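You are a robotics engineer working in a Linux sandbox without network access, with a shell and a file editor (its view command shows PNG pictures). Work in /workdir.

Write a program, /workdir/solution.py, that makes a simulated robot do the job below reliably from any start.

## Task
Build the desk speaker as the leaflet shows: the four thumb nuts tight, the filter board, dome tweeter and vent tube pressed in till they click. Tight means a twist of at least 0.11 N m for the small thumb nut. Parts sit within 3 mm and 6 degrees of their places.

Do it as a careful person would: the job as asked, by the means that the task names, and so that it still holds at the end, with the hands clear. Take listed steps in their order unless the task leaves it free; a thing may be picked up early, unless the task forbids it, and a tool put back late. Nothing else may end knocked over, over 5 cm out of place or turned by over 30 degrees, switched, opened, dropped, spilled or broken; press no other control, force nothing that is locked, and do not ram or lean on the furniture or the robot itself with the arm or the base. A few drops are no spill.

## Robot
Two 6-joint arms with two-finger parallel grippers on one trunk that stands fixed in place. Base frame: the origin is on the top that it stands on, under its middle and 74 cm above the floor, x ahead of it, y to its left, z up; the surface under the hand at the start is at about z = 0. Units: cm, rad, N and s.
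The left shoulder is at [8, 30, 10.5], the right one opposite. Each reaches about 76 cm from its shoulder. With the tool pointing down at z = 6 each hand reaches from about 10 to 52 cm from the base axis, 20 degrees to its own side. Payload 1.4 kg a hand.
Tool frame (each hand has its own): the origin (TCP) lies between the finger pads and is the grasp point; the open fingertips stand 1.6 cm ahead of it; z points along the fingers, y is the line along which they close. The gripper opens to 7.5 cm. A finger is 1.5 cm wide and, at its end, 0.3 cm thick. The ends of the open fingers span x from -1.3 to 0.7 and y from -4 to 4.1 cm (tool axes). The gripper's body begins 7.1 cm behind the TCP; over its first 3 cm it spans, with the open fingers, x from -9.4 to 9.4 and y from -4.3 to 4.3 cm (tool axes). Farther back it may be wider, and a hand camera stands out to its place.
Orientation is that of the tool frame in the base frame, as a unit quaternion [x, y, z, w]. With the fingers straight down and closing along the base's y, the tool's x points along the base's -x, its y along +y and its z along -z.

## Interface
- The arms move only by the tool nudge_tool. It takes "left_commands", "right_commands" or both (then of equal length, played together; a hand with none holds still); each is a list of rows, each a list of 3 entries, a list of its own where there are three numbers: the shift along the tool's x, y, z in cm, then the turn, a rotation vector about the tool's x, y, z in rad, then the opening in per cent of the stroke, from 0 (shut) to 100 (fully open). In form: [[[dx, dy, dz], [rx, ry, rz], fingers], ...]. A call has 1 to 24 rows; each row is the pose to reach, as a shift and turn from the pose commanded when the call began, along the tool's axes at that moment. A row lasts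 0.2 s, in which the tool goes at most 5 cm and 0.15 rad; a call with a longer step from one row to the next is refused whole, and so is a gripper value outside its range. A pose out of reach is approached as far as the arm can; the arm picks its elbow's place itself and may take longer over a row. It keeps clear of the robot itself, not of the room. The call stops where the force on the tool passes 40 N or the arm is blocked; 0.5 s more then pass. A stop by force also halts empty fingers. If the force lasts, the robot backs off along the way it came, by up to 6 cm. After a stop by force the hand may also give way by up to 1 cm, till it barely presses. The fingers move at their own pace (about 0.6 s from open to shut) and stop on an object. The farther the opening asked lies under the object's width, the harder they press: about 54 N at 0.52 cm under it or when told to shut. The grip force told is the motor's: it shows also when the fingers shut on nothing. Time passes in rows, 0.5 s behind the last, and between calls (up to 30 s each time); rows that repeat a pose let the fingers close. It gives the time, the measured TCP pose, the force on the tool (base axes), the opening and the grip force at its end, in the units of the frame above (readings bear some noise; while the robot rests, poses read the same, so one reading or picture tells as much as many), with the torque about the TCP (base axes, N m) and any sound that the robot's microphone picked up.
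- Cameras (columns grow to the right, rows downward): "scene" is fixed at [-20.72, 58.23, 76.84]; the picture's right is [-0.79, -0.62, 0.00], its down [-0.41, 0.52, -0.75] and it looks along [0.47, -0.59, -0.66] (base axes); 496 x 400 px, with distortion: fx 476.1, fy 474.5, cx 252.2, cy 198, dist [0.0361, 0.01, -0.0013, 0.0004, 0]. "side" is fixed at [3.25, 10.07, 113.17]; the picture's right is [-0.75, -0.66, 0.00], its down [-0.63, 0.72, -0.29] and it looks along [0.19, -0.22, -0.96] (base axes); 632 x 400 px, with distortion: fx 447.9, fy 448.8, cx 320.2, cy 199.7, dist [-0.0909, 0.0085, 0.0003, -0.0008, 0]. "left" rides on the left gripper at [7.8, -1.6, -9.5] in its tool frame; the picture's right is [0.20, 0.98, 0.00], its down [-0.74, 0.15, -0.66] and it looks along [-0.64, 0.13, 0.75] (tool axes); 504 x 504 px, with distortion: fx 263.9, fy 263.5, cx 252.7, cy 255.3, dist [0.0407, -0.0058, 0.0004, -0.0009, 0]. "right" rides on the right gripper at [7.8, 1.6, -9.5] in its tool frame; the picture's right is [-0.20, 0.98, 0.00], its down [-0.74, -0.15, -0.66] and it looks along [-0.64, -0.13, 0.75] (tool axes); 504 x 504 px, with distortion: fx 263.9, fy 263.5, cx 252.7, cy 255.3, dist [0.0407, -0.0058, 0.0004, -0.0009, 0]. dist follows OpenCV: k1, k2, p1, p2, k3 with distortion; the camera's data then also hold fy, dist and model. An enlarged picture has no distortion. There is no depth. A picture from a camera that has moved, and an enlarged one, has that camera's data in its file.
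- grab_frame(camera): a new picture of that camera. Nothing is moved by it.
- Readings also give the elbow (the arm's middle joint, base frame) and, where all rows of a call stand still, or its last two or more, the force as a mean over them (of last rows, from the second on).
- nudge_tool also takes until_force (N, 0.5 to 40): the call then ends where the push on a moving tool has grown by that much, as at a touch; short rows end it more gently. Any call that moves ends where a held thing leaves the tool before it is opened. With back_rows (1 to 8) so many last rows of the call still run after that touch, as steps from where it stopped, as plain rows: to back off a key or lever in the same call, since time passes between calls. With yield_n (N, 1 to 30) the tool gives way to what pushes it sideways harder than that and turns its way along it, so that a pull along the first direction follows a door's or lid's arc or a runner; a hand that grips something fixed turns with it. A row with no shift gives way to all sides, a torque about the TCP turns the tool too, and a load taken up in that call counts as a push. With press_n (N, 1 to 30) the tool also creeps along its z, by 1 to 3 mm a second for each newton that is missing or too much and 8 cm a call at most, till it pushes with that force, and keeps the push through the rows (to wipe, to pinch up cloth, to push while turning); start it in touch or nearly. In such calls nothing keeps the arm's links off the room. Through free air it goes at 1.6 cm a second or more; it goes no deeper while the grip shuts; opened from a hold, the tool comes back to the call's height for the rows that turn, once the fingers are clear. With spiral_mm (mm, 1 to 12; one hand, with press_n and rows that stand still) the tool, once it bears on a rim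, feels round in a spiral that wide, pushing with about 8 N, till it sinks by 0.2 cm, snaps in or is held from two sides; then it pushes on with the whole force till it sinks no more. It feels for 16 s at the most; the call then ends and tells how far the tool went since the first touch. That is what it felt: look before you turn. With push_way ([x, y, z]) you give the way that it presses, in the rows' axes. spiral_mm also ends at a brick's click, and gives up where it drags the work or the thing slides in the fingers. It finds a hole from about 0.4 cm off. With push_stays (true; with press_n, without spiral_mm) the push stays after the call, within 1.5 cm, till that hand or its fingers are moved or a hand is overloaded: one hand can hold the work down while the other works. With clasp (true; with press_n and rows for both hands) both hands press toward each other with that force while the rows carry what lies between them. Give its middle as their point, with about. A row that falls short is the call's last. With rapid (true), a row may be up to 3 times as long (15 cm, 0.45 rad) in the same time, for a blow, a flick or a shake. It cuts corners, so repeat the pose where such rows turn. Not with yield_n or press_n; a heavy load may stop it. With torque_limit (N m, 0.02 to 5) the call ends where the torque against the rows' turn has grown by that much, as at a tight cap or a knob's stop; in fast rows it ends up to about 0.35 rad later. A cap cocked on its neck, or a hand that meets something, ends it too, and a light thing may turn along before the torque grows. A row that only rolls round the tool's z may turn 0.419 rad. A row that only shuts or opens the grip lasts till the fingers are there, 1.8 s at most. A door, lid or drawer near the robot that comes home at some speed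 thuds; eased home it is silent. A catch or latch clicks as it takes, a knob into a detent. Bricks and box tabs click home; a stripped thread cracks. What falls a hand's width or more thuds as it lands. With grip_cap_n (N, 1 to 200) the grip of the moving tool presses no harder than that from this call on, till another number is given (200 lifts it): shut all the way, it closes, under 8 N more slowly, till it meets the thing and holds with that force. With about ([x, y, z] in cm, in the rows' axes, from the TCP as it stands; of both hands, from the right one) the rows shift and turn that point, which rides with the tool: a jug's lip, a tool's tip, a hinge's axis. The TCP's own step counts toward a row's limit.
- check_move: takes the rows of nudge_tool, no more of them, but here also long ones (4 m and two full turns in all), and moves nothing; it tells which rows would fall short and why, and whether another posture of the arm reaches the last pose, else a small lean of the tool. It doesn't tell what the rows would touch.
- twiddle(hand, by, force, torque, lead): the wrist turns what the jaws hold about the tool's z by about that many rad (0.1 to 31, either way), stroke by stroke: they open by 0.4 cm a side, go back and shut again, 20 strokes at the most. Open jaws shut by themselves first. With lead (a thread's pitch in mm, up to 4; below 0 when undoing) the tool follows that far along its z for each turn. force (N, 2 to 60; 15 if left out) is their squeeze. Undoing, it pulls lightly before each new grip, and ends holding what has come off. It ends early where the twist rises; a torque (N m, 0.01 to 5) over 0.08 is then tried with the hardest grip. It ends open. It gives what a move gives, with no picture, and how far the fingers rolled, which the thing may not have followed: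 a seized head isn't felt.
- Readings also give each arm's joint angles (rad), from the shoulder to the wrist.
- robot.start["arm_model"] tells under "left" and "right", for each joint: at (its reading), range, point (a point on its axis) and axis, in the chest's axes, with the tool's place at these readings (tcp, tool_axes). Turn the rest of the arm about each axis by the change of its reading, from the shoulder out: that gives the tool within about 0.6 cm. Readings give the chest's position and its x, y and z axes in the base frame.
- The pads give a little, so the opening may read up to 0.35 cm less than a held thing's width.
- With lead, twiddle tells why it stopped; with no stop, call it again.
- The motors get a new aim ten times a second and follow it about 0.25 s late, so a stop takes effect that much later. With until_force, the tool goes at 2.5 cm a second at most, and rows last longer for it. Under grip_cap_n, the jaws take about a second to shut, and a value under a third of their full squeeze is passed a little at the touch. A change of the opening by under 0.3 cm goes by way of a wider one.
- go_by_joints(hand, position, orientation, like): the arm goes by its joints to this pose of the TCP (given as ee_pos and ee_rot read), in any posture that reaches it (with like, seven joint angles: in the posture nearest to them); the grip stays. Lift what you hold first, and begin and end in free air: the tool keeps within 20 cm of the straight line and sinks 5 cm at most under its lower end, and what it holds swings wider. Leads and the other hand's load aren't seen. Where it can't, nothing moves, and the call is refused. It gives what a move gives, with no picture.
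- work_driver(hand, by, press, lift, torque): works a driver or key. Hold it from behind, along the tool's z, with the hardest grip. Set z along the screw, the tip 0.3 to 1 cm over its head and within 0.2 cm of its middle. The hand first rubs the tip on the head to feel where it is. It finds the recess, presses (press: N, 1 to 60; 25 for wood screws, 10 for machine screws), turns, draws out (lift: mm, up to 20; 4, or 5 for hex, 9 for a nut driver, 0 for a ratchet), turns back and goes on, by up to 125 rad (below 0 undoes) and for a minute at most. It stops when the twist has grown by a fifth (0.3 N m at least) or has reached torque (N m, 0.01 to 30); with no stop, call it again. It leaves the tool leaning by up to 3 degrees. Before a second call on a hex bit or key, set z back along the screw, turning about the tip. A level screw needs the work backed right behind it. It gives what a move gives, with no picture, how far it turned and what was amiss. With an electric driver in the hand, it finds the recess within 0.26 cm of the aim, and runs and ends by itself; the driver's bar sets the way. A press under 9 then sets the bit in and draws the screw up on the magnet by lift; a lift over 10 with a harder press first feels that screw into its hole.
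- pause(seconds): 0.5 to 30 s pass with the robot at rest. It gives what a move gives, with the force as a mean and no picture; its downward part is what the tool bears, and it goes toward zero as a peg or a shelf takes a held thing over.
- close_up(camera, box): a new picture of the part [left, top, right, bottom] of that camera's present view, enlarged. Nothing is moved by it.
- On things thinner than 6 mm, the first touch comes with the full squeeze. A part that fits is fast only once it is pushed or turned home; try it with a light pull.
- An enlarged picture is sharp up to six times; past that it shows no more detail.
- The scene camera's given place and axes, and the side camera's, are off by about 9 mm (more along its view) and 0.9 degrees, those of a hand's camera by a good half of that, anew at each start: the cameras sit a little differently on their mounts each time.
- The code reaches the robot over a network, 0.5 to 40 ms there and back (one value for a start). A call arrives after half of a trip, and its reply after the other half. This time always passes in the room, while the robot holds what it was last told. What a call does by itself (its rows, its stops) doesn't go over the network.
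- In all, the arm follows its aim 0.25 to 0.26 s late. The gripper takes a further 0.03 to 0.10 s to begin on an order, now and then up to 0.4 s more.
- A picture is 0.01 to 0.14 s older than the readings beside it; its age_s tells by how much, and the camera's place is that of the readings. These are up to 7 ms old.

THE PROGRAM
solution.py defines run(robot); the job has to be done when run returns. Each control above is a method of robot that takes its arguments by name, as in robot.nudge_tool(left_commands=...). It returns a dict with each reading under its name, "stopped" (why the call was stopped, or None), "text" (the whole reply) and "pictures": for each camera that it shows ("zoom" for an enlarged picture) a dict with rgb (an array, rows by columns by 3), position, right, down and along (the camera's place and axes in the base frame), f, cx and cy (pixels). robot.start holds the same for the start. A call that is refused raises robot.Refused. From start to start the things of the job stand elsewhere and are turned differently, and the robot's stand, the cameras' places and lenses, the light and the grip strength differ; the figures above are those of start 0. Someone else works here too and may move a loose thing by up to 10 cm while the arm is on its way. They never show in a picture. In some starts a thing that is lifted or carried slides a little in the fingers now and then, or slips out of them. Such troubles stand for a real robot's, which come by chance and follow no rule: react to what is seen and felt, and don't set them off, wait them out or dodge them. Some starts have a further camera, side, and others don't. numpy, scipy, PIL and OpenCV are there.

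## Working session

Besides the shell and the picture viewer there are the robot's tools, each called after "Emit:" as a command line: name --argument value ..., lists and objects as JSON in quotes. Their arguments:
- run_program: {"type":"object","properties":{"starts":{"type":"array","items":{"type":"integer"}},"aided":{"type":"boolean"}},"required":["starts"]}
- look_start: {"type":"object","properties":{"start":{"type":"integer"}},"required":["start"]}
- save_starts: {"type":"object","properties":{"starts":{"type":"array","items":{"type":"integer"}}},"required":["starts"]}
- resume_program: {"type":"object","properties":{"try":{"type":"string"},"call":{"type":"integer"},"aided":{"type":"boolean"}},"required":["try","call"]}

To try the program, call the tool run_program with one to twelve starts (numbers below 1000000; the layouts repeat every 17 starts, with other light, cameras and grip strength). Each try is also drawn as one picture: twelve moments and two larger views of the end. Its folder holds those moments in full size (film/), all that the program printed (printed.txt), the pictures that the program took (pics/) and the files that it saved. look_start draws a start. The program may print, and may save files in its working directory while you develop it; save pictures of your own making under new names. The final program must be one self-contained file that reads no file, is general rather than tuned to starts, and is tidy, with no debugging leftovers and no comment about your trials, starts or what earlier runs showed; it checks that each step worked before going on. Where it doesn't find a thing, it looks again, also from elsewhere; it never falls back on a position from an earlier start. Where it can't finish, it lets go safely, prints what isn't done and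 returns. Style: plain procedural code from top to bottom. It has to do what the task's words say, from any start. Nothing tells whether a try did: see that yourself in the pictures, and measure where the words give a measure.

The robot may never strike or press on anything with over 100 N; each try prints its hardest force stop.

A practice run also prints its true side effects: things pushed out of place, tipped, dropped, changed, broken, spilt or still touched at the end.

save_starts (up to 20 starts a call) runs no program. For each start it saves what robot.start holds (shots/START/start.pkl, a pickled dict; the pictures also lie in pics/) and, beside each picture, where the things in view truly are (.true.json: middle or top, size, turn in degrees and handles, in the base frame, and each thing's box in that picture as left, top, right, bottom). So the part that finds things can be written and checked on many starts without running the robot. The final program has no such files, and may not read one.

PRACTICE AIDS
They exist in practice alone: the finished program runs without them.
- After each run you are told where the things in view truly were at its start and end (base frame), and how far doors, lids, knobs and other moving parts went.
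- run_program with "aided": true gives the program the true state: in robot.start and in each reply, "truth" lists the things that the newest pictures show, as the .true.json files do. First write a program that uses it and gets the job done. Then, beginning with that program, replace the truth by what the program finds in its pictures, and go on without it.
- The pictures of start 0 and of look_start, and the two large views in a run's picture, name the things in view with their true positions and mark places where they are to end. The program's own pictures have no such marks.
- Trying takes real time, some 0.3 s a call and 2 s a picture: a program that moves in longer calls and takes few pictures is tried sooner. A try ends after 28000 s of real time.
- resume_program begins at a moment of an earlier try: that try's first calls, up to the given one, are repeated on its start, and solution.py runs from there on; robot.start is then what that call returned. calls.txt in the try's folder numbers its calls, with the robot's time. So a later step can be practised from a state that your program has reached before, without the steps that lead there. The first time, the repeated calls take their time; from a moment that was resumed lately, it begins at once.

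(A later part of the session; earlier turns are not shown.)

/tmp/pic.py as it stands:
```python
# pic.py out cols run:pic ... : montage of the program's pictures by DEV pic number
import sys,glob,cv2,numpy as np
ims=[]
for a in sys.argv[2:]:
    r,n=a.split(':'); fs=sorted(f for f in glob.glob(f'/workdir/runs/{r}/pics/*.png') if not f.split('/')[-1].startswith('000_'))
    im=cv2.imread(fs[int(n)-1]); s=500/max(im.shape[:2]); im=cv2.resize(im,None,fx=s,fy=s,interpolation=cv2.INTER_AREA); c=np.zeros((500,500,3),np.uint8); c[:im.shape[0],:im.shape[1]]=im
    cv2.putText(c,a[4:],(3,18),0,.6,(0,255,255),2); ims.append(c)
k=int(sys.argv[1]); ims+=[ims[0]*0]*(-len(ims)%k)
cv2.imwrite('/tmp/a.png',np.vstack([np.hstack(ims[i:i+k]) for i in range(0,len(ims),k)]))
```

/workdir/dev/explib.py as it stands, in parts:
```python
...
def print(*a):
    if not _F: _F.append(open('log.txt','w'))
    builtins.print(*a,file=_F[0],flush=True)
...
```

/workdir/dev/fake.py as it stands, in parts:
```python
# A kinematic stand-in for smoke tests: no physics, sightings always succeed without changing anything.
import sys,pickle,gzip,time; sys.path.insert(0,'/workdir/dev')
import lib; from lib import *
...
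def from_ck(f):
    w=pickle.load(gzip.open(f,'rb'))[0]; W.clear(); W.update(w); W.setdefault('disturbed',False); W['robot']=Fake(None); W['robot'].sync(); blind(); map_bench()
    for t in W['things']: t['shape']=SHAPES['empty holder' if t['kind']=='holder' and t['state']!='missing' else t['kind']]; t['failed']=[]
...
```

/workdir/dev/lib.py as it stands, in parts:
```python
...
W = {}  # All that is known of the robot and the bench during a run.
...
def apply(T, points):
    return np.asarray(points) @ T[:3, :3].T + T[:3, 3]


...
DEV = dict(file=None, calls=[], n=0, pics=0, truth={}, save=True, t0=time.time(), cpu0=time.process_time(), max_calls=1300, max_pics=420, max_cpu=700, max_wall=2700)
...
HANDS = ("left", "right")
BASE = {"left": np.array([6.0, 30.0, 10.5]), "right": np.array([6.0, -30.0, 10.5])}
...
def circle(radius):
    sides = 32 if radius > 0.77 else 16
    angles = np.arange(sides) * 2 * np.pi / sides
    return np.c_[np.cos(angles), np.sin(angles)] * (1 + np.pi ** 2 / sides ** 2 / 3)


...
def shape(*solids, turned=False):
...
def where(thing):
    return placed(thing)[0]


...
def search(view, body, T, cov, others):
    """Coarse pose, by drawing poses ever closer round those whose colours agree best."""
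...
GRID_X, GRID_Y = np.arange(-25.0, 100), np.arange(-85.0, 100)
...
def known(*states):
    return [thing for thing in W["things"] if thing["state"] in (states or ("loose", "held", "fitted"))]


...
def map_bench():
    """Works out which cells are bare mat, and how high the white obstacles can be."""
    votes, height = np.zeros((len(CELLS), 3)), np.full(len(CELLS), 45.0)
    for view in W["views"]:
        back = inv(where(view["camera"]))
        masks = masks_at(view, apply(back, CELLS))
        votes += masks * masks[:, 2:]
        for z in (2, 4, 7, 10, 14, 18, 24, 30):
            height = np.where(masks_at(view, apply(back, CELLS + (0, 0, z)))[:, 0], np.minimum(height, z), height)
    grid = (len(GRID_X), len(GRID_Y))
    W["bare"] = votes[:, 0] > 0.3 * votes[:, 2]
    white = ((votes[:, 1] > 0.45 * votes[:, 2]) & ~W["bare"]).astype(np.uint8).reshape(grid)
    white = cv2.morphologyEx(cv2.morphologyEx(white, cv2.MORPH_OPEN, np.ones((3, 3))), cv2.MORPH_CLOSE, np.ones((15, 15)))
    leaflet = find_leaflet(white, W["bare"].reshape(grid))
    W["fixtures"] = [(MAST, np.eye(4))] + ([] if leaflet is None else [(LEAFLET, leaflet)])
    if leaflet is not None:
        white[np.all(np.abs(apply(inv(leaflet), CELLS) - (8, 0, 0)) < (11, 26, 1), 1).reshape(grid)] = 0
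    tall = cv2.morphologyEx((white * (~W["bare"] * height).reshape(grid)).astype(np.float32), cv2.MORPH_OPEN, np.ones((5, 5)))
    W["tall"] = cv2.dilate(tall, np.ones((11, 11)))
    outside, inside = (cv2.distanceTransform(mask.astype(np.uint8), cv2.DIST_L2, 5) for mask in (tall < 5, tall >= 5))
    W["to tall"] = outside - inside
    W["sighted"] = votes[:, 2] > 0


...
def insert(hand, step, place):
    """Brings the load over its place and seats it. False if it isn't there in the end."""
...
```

```bash
cd /workdir; sed -n 536,720p runs/015_start78/log.txt | grep -E "scan|travel|4[5-9]\.[0-9]+ +1[2-6]\." | cut -c1-160; python3 /tmp/pic.py 3 015_start78:3 015_start78:4 015_start78:10 015_start78:11 015_start72:9 015_start72:58; ls runs/015_start78/pics | head -20
```

```text
[165] travel left [-0.58  0.46  0.95  1.12  1.59 -0.01] 30
[166] scan left 95.68268607438618
[167] travel left [ 0.61  0.46  0.94  1.12  1.59 -0.01] 27
[168] scan left 89.76198612524851
[169] travel left [ 1.33  0.34  1.21  1.27  1.61 -1.2 ] 32
[170] scan left 77.82012429083738
[171] travel left [-0.69 -0.17  1.49  1.16  1.59 -0.01] 62
[173] travel right [ 1.32  0.05  1.48  1.26  1.63 -0.82] 38
[174] scan right 82.54868246210022
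[175] travel right [ 1.2   0.12  1.25  1.21  1.59 -0.03] 17
[176] scan right 58.44426390181807
[177] travel right [-1.91  0.05  1.48  1.26  1.56  0.75] 107
[179] scan right 50.11303506250314
[180] travel right [ 0.   -0.17  1.49  1.17  1.6  -0.04] 77
[182] travel right [ 0.   -0.17  1.49  1.17  1.6  -0.04] 25
[183] travel left [-1.19 -0.23  1.96  1.34  1.59 -0.01] 24
[184] nudge_tool left t=352.6 rows 9  at [12.2  46.28 13.89] lag [-0.19 -0.26 -0.09] F [1.1, -2.1, -1.5] gap 2.03 0.1 
[184] scan left 51.57171268105285
[185] travel left [-0.7   0.05  1.47  1.25  1.55  0.78] 30
[186] scan left 33.59371792076863
[187] travel left [-0.69 -0.17  1.48  1.16  1.59 -0.01] 15
[188] travel right [ 0.3   0.46  0.95  1.13  1.6  -0.04] 30
[189] scan right 37.866213086347756
[190] travel right [ 1.35 -0.01  1.74  1.28  1.61 -1.78] 54
[192] scan right 29.51432169774493
[193] travel right [ 0.   -0.17  1.49  1.17  1.6  -0.03] 45
[195] travel left [-0.47  0.34  1.21  1.27  1.61 -1.2 ] 29
[196] scan left 22.199403440029045
[197] travel left [ 1.21 -0.04  1.47  1.24  1.59 -0.01] 53
[198] scan left 14.39331876600849
[199] travel left [-0.69 -0.17  1.48  1.16  1.59 -0.01] 43
[200] travel right [-1.8  -0.04  1.48  1.25  1.6  -0.03] 69
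[201] travel right [-1.8  -0.04  1.48  1.25  1.6  -0.03] 53
[202] scan right 17.45711520693156
[203] travel right [ 0.   -0.17  1.49  1.17  1.6  -0.03] 69
[205] travel left [-0.59 -0.04  1.47  1.24  1.59 -0.01] 11
[206] scan left 14.808128480718796
[207] travel left [-1.94 -0.01  1.73  1.27  1.57  1.74] 43
[209] scan left 12.702181738857405
[210] travel left [ 0.01 -0.    1.71  1.31  1.58 -0.01] 50
[211] nudge_tool left t=423.6 rows 17  at [23.15 49.76 14.79] lag [-0.01  0.01  0.03] F [0.5, 2.4, 1.1] gap 2.03 0.1 
[212] scan left 10.179430600427256
000_left.json
000_left.png
000_right.json
000_right.png
000_scene.json
000_scene.png
000_side.json
000_side.png
002_scene.json
002_scene.png
003_side.json
003_side.png
005_left.json
005_left.png
006_right.json
006_right.png
011_zoom.json
011_zoom.png
013_zoom.json
013_zoom.png
```

View /tmp/a.png

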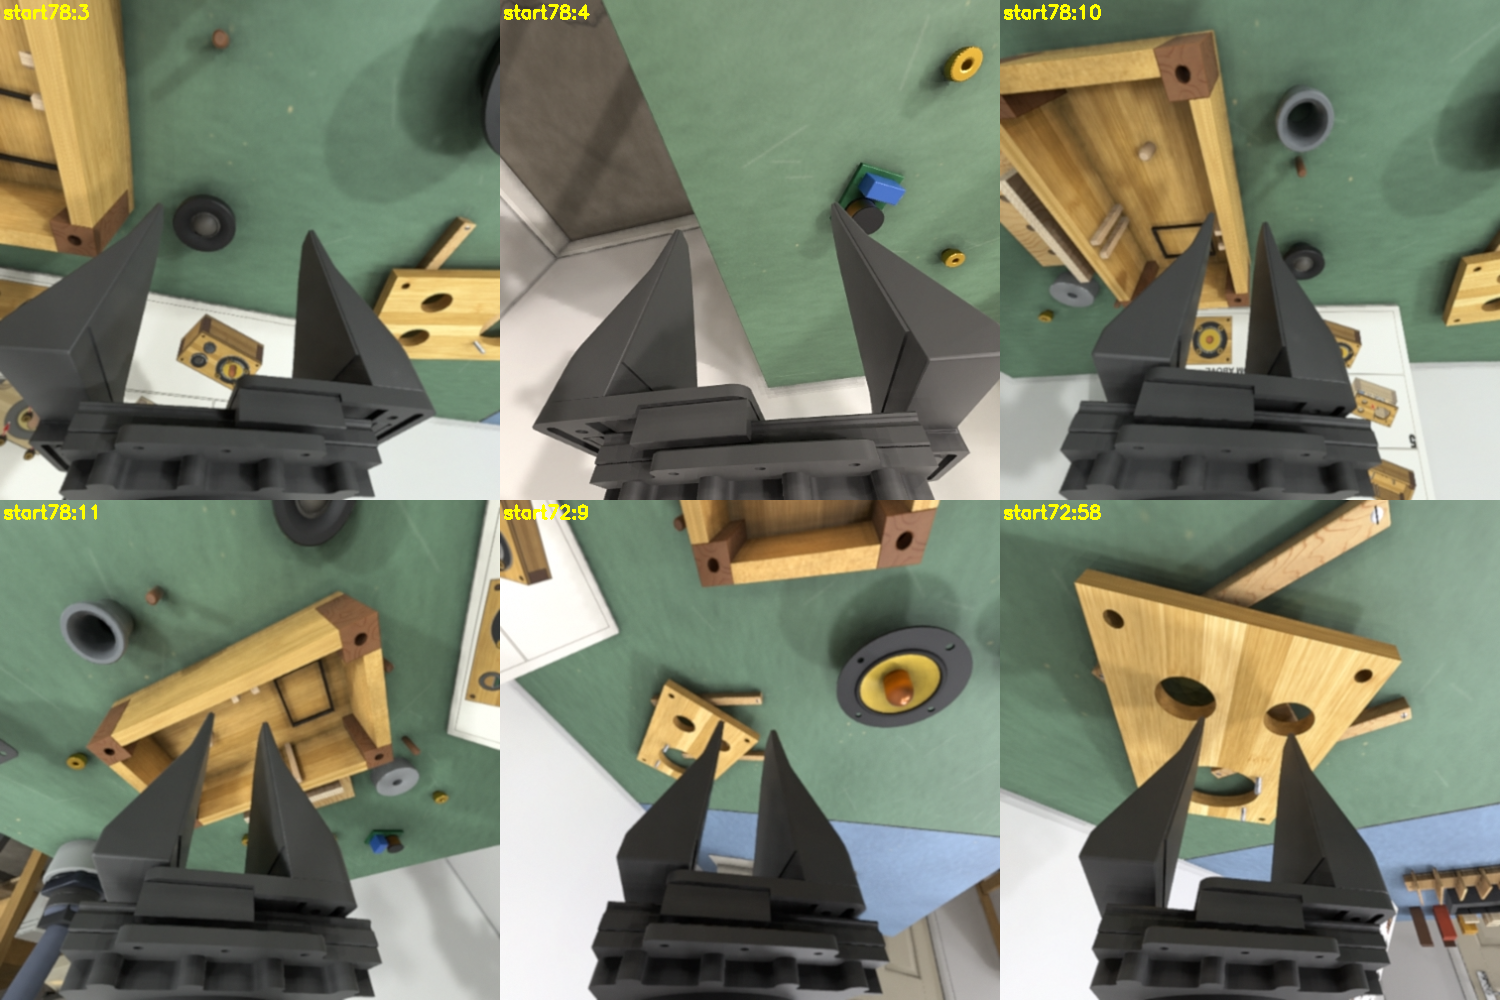

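```bash
cd /workdir; cat > /tmp/t3.py <<'E'
import sys,glob,re; sys.path.insert(0,'/workdir/dev')
from fake import *
lib.DEV['file']=open('/dev/null','w')
ims=[];seen={}
for f in sorted(glob.glob('runs/01[2-5]_start*/ck0.pkl'))[::-1]:
    s=int(f.split('start')[1].split('/')[0]); 
    if s%17 in seen and s!=68: continue
    seen[s%17]=f
for l in sorted(seen):
    f=seen[l]; d=f.rsplit('/',1)[0]; f=max(glob.glob(d+'/ck*.pkl'),key=lambda x:int(x.split('ck')[-1][:-4]))
    from_ck(f); g=(len(GRID_X),len(GRID_Y)); im=np.zeros(g+(3,),np.uint8)+40
    im[W['sighted'].reshape(g)]=90; im[W['bare'].reshape(g)]=(60,130,60); t=W['to tall']<=0; im[t]=np.c_[0*W['tall'][t],0*W['tall'][t],100+3.4*W['tall'][t]]
    im=cv2.resize(im,None,fx=2,fy=2,interpolation=0)
    def px(p): return (int(2*(p[1]+85)),int(2*(p[0]+25)))
    for h in HANDS: cv2.circle(im,px(BASE[h]),8,(255,255,0),-1)
    for b,T in W['fixtures'][1:]: cv2.polylines(im,[np.array([px(p) for p in apply(T,[(0,-22,0),(0,22,0),(20,22,0),(20,-22,0)])])],True,(255,255,255))
    for t in known(): cv2.circle(im,px(where(t)[:3,3]),3,(0,255,255),-1)
    im=im[::-1,::-1].copy(); cv2.putText(im,f"L{l} {d[5:]}",(3,14),0,.5,(255,255,255),1); ims.append(im)
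ims+=[ims[0]*0]*(-len(ims)%4)
cv2.imwrite('/tmp/a.png',np.vstack([np.hstack(ims[i:i+4]) for i in range(0,len(ims),4)]))
E
python3 /tmp/t3.py; python3 - <<'E'
import glob,re,collections
R=collections.defaultdict(list)
for f in glob.glob('/workdir/runs/01[2-5]_start*/log.txt'):
    L=open(f).read().split('\n')
    for i,l in enumerate(L):
        m=re.search(r'FOUND (\w+) .*err \[(.*?)\]',l)
        if m:
            e=[float(x) for x in m[2].split()]; T=[]
            for p in L[max(0,i-3):i]:
                t=re.search(r'try \w+ '+m[1]+r' .*score (\S+) share (\S+) part (\S+) px (\S+) match (\S+)',p)
                if t: T.append(tuple(map(float,t.groups())))
            if T: R[m[1]].append(((e[0]**2+e[1]**2)**.5,T[-1] if m[1] in('dowel','nut','ring','tube','tweeter','driver') else max(T,key=lambda t:t[1]),f.split('/')[3]))
for k,v in R.items():
    good=[x for x in v if x[0]<3]; bad=[x for x in v if x[0]>=3]
    import numpy as np
    print(k,len(good),'score',np.percentile([g[1][0] for g in good],[0,5,50]).round(2),'share',np.percentile([g[1][1] for g in good],[0,5,50]).round(2))
    for b in bad: print('    BAD',round(b[0],1),b[1:])
E
```

```text
nut 186 score [-1.96 -1.59 -1.18] share [0.5  0.52 0.72]
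    BAD 3.1 ((-1.06, 0.71, 1.0, 481.0, 0.98), '012_start14')
    BAD 3.2 ((-1.4, 0.71, 0.99, 127.0, 0.88), '012_start14')
    BAD 3.1 ((-1.1, 0.82, 1.0, 249.0, 0.93), '012_start14')
    BAD 7.4 ((-0.86, 0.79, 0.99, 154.0, 0.77), '014_start61')
    BAD 5.3 ((-0.92, 0.73, 0.99, 361.0, 0.84), '014_start61')
dowel 166 score [-4.   -1.48 -0.96] share [0.51 0.63 0.8 ]
    BAD 3.1 ((-0.83, 0.95, 1.0, 165.0, 0.87), '012_start14')
    BAD 3.3 ((-0.74, 0.88, 1.0, 114.0, 0.95), '012_start14')
    BAD 11.3 ((-1.25, 0.64, 0.55, 143.0, 0.96), '012_start14')
    BAD 5.3 ((-1.47, 0.53, 1.0, 387.0, 0.99), '014_start61')
    BAD 63.5 ((-1.44, 0.52, 1.0, 60.0, 0.93), '015_start56')
    BAD 17.6 ((-1.1, 0.5, 1.0, 107.0, 1.0), '013_start7')
    BAD 26.7 ((-1.47, 0.55, 0.65, 362.0, 1.0), '013_start7')
    BAD 21.2 ((-1.93, 0.5, 0.89, 99.0, 0.81), '015_start72')
    BAD 21.4 ((-0.69, 0.79, 0.71, 104.0, 1.0), '013_start6')
    BAD 30.3 ((-1.68, 0.62, 0.69, 66.0, 0.99), '014_start60')
    BAD 63.3 ((-1.51, 0.5, 1.0, 61.0, 0.86), '013_start5')
    BAD 15.2 ((-1.53, 0.52, 1.0, 57.0, 0.94), '015_start54')
tweeter 35 score [-1.48 -1.25 -0.78] share [0.5  0.52 0.6 ]
    BAD 73.7 ((-1.01, 0.55, 0.95, 702.0, 0.9), '012_start7')
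    BAD 73.7 ((-1.02, 0.57, 0.96, 693.0, 0.89), '013_start7')
    BAD 72.6 ((-1.01, 0.5, 1.0, 735.0, 0.86), '014_start58')
    BAD 43.1 ((-0.97, 0.53, 0.78, 255.0, 0.98), '014_start58')
tube 41 score [-1.69 -1.23 -0.96] share [0.5  0.55 0.67]
    BAD 48.4 ((-0.72, 0.59, 0.84, 388.0, 0.97), '012_start14')
ring 41 score [-1.1  -1.03 -0.62] share [0.7  0.76 0.9 ]
    BAD 3.1 ((-0.76, 0.87, 0.8, 1205.0, 0.98), '012_start14')
board 43 score [-2.03 -1.88 -1.3 ] share [0.54 0.55 0.68]
baffle 35 score [-1.77 -1.67 -1.47] share [0.5  0.52 0.66]
    BAD 3.0 ((-1.23, 0.52, 0.92, 1508.0, 0.94), '015_start56')
    BAD 7.6 ((-1.69, 0.75, 0.51, 3771.0, 1.0), '013_start11')
driver 29 score [-1.25 -1.23 -0.85] share [0.61 0.64 0.83]
    BAD 3.1 ((-1.13, 0.85, 0.96, 843.0, 0.8), '014_start67')
cabinet 30 score [-1.7  -1.64 -1.31] share [0.61 0.63 0.7 ]
```

View /tmp/a.png

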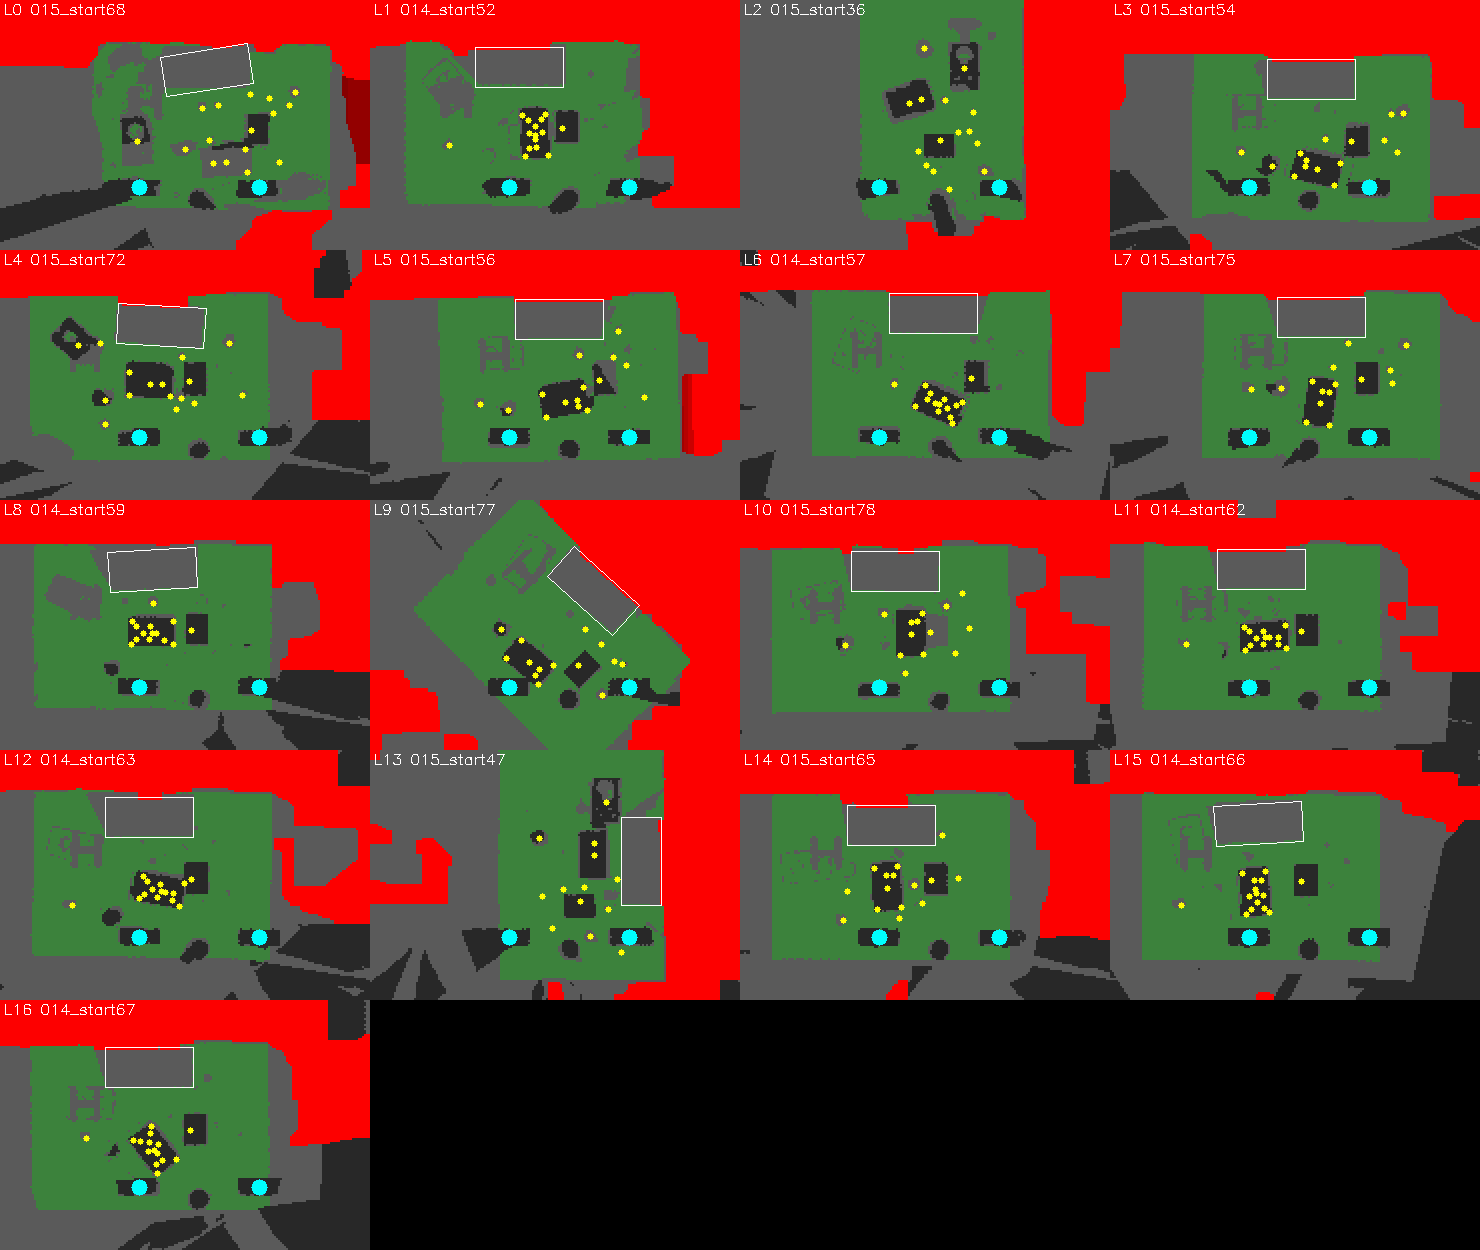

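```bash
cd /workdir; grep -h "FOUND\|lost" runs/015_start19/log.txt | cut -c1-100; echo; grep -h "FOUND\|lost" runs/015_start36/log.txt | cut -c1-100; echo;  grep -h "FOUND\|lost" runs/015_start47/log.txt | cut -c1-100; python3 - <<'E'
import cv2,numpy as np,glob
ims=[]
for r in('015_start19','015_start30'):
    for c in ('scene','side'):
        f=f'/workdir/runs/{r}/pics/000_{c}.png'; im=cv2.imread(f)
        if im is None: im=np.zeros((400,500,3),np.uint8)
        s=760/im.shape[1]; im=cv2.resize(im,None,fx=s,fy=s,interpolation=cv2.INTER_CUBIC); k=np.zeros((620,760,3),np.uint8); k[:min(620,im.shape[0])]=im[:620]; ims.append(k)
cv2.imwrite('/tmp/a.png',np.vstack([np.hstack(ims[:2]),np.hstack(ims[2:])]))
E
```

```text
[2] FOUND cabinet [48.02 13.11  0.  ] yaw -71 err [-0.48 -1.89  0.  ] tilt 0
[2] FOUND baffle [ 64.88 -14.44   0.69] yaw -177 err [-0.78 -1.82 -0.01] tilt 3
[2] FOUND holder [27.11 -2.14  0.  ] yaw -177 
[21] FOUND ring [ 14.48 -21.36  -0.  ] yaw -0 err [ 0.28  0.74 -0.  ] tilt 0
[21] FOUND nut [ 44.01 -16.1    0.  ] yaw -0 err [0.21 0.6  0.  ] tilt 0
[21] FOUND nut [24.64 11.33 -0.  ] yaw 0 err [ 0.34  0.43 -0.  ] tilt 0
[21] FOUND dowel [17.28  7.31 -0.  ] yaw 0 err [ 0.28  0.41 -0.  ] tilt 0
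[21] FOUND dowel [33.72 -8.56 -0.  ] yaw -0 err [ 0.22  0.54 -0.  ] tilt 0
[23] FOUND nut [ 34.48 -14.47   0.  ] yaw 0 err [0.28 0.53 0.  ] tilt 0
[23] FOUND dowel [ 28.23 -18.12  -0.  ] yaw -0 err [ 0.23  0.58 -0.  ] tilt 0
[28] FOUND tube [49.37 -2.49  0.  ] yaw -0 err [-0.03  0.11 -0.05] tilt 0
[28] FOUND nut [14.23  3.22  0.  ] yaw -0 err [0.03 0.02 0.  ] tilt 0
[37] FOUND dowel [ 5.69 -4.49 -0.  ] yaw -0 err [ 0.49  0.11 -0.  ] tilt 0
[39] FOUND board [  2.31 -14.47  -0.  ] yaw 147 err [ 0.51  0.13 -0.  ] tilt 0
[48] FOUND driver [76.17  7.76  0.  ] yaw -0 err [ 0.67  0.26 -0.14] tilt 0
[76] lost board [15.11 -5.88  0.  ]
[82] FOUND board [14.89 -5.86 -0.  ] yaw -0 err [ 0.09  0.04 -0.  ] tilt 0

[2] FOUND cabinet [48.96 13.42  0.  ] yaw -72 err [ 0.46 -1.58  0.  ] tilt 0
[2] FOUND baffle [ 67.08 -14.18   0.76] yaw -178 err [ 1.43 -1.59  0.06] tilt 3
[2] FOUND holder [29.97 -1.77  0.  ] yaw -176 
[21] FOUND nut [ 34.98 -15.34  -0.  ] yaw -0 err [ 0.78 -0.34 -0.  ] tilt 0
[21] FOUND nut [ 44.55 -17.1   -0.  ] yaw -0 err [ 0.75 -0.4  -0.  ] tilt 0
[21] FOUND dowel [34.23 -9.47 -0.  ] yaw 0 err [ 0.73 -0.37 -0.  ] tilt 0
[23] FOUND ring [ 14.94 -22.53  -0.  ] yaw -0 err [ 0.74 -0.43 -0.  ] tilt 0
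[23] FOUND tube [50.24 -3.29 -0.  ] yaw -0 err [ 0.84 -0.69 -0.05] tilt 0
[23] FOUND nut [25.17 10.28 -0.  ] yaw -0 err [ 0.87 -0.62 -0.  ] tilt 0
[23] FOUND nut [15.04  2.61  0.  ] yaw -0 err [ 0.84 -0.59  0.  ] tilt 0
[23] FOUND dowel [17.83  6.29 -0.  ] yaw -0 err [ 0.83 -0.61 -0.  ] tilt 0
[25] FOUND dowel [ 27.94 -18.99  -0.  ] yaw 0 err [-0.06 -0.29 -0.  ] tilt 0
[37] FOUND dowel [ 5.64 -4.65 -0.  ] yaw 0 err [ 0.44 -0.05 -0.  ] tilt 0
[39] FOUND board [  2.27 -14.64  -0.  ] yaw 147 err [ 0.47 -0.04 -0.  ] tilt 0
[48] FOUND driver [76.15  7.48  0.  ] yaw 0 err [ 0.65 -0.02 -0.14] tilt 0
[79] lost board [15.1  -5.96  0.  ]
[85] FOUND board [15.   -5.93 -0.  ] yaw -0 err [ 0.1  -0.03 -0.  ] tilt 0

[2] FOUND cabinet [ 46.01 -11.51   0.  ] yaw 0 err [-0.99  0.89  0.  ] tilt 0
[2] FOUND baffle [ 72.59 -17.31   1.02] yaw 179 err [-1.1   0.7  -0.18] tilt 0
[2] FOUND holder [23.71 -3.77  0.  ] yaw -180 
[2] FOUND driver [54.91 16.18  0.  ] yaw 0 err [-0.79  0.78 -0.14] tilt 0
[21] FOUND tube [ 19.59 -19.08  -0.  ] yaw -0 err [-0.71  0.02 -0.05] tilt 0
[21] FOUND board [ 26.23 -20.01  -0.  ] yaw 176 err [-0.67  0.09 -0.  ] tilt 0
[21] FOUND nut [29.85  3.33 -0.  ] yaw 0 err [-0.65  0.23 -0.  ] tilt 0
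[21] FOUND nut [30.38 -7.22 -0.  ] yaw -0 err [-0.72  0.28 -0.  ] tilt 0
[21] FOUND dowel [26.15 13.83 -0.  ] yaw -0 err [-0.55  0.13 -0.  ] tilt 0
[25] FOUND dowel [ 34.42 -23.6   -0.  ] yaw 0 err [-0.68 -0.   -0.  ] tilt 0
[37] FOUND nut [10.65  8.73 -0.  ] yaw 0 err [-0.15 -0.07 -0.  ] tilt 0
[39] FOUND ring [  6.48 -10.34   0.  ] yaw 0 err [-0.02 -0.14  0.  ] tilt 0
[46] FOUND nut [ -1.31 -25.87   0.  ] yaw -0 err [-0.11 -0.27  0.  ] tilt 0
```

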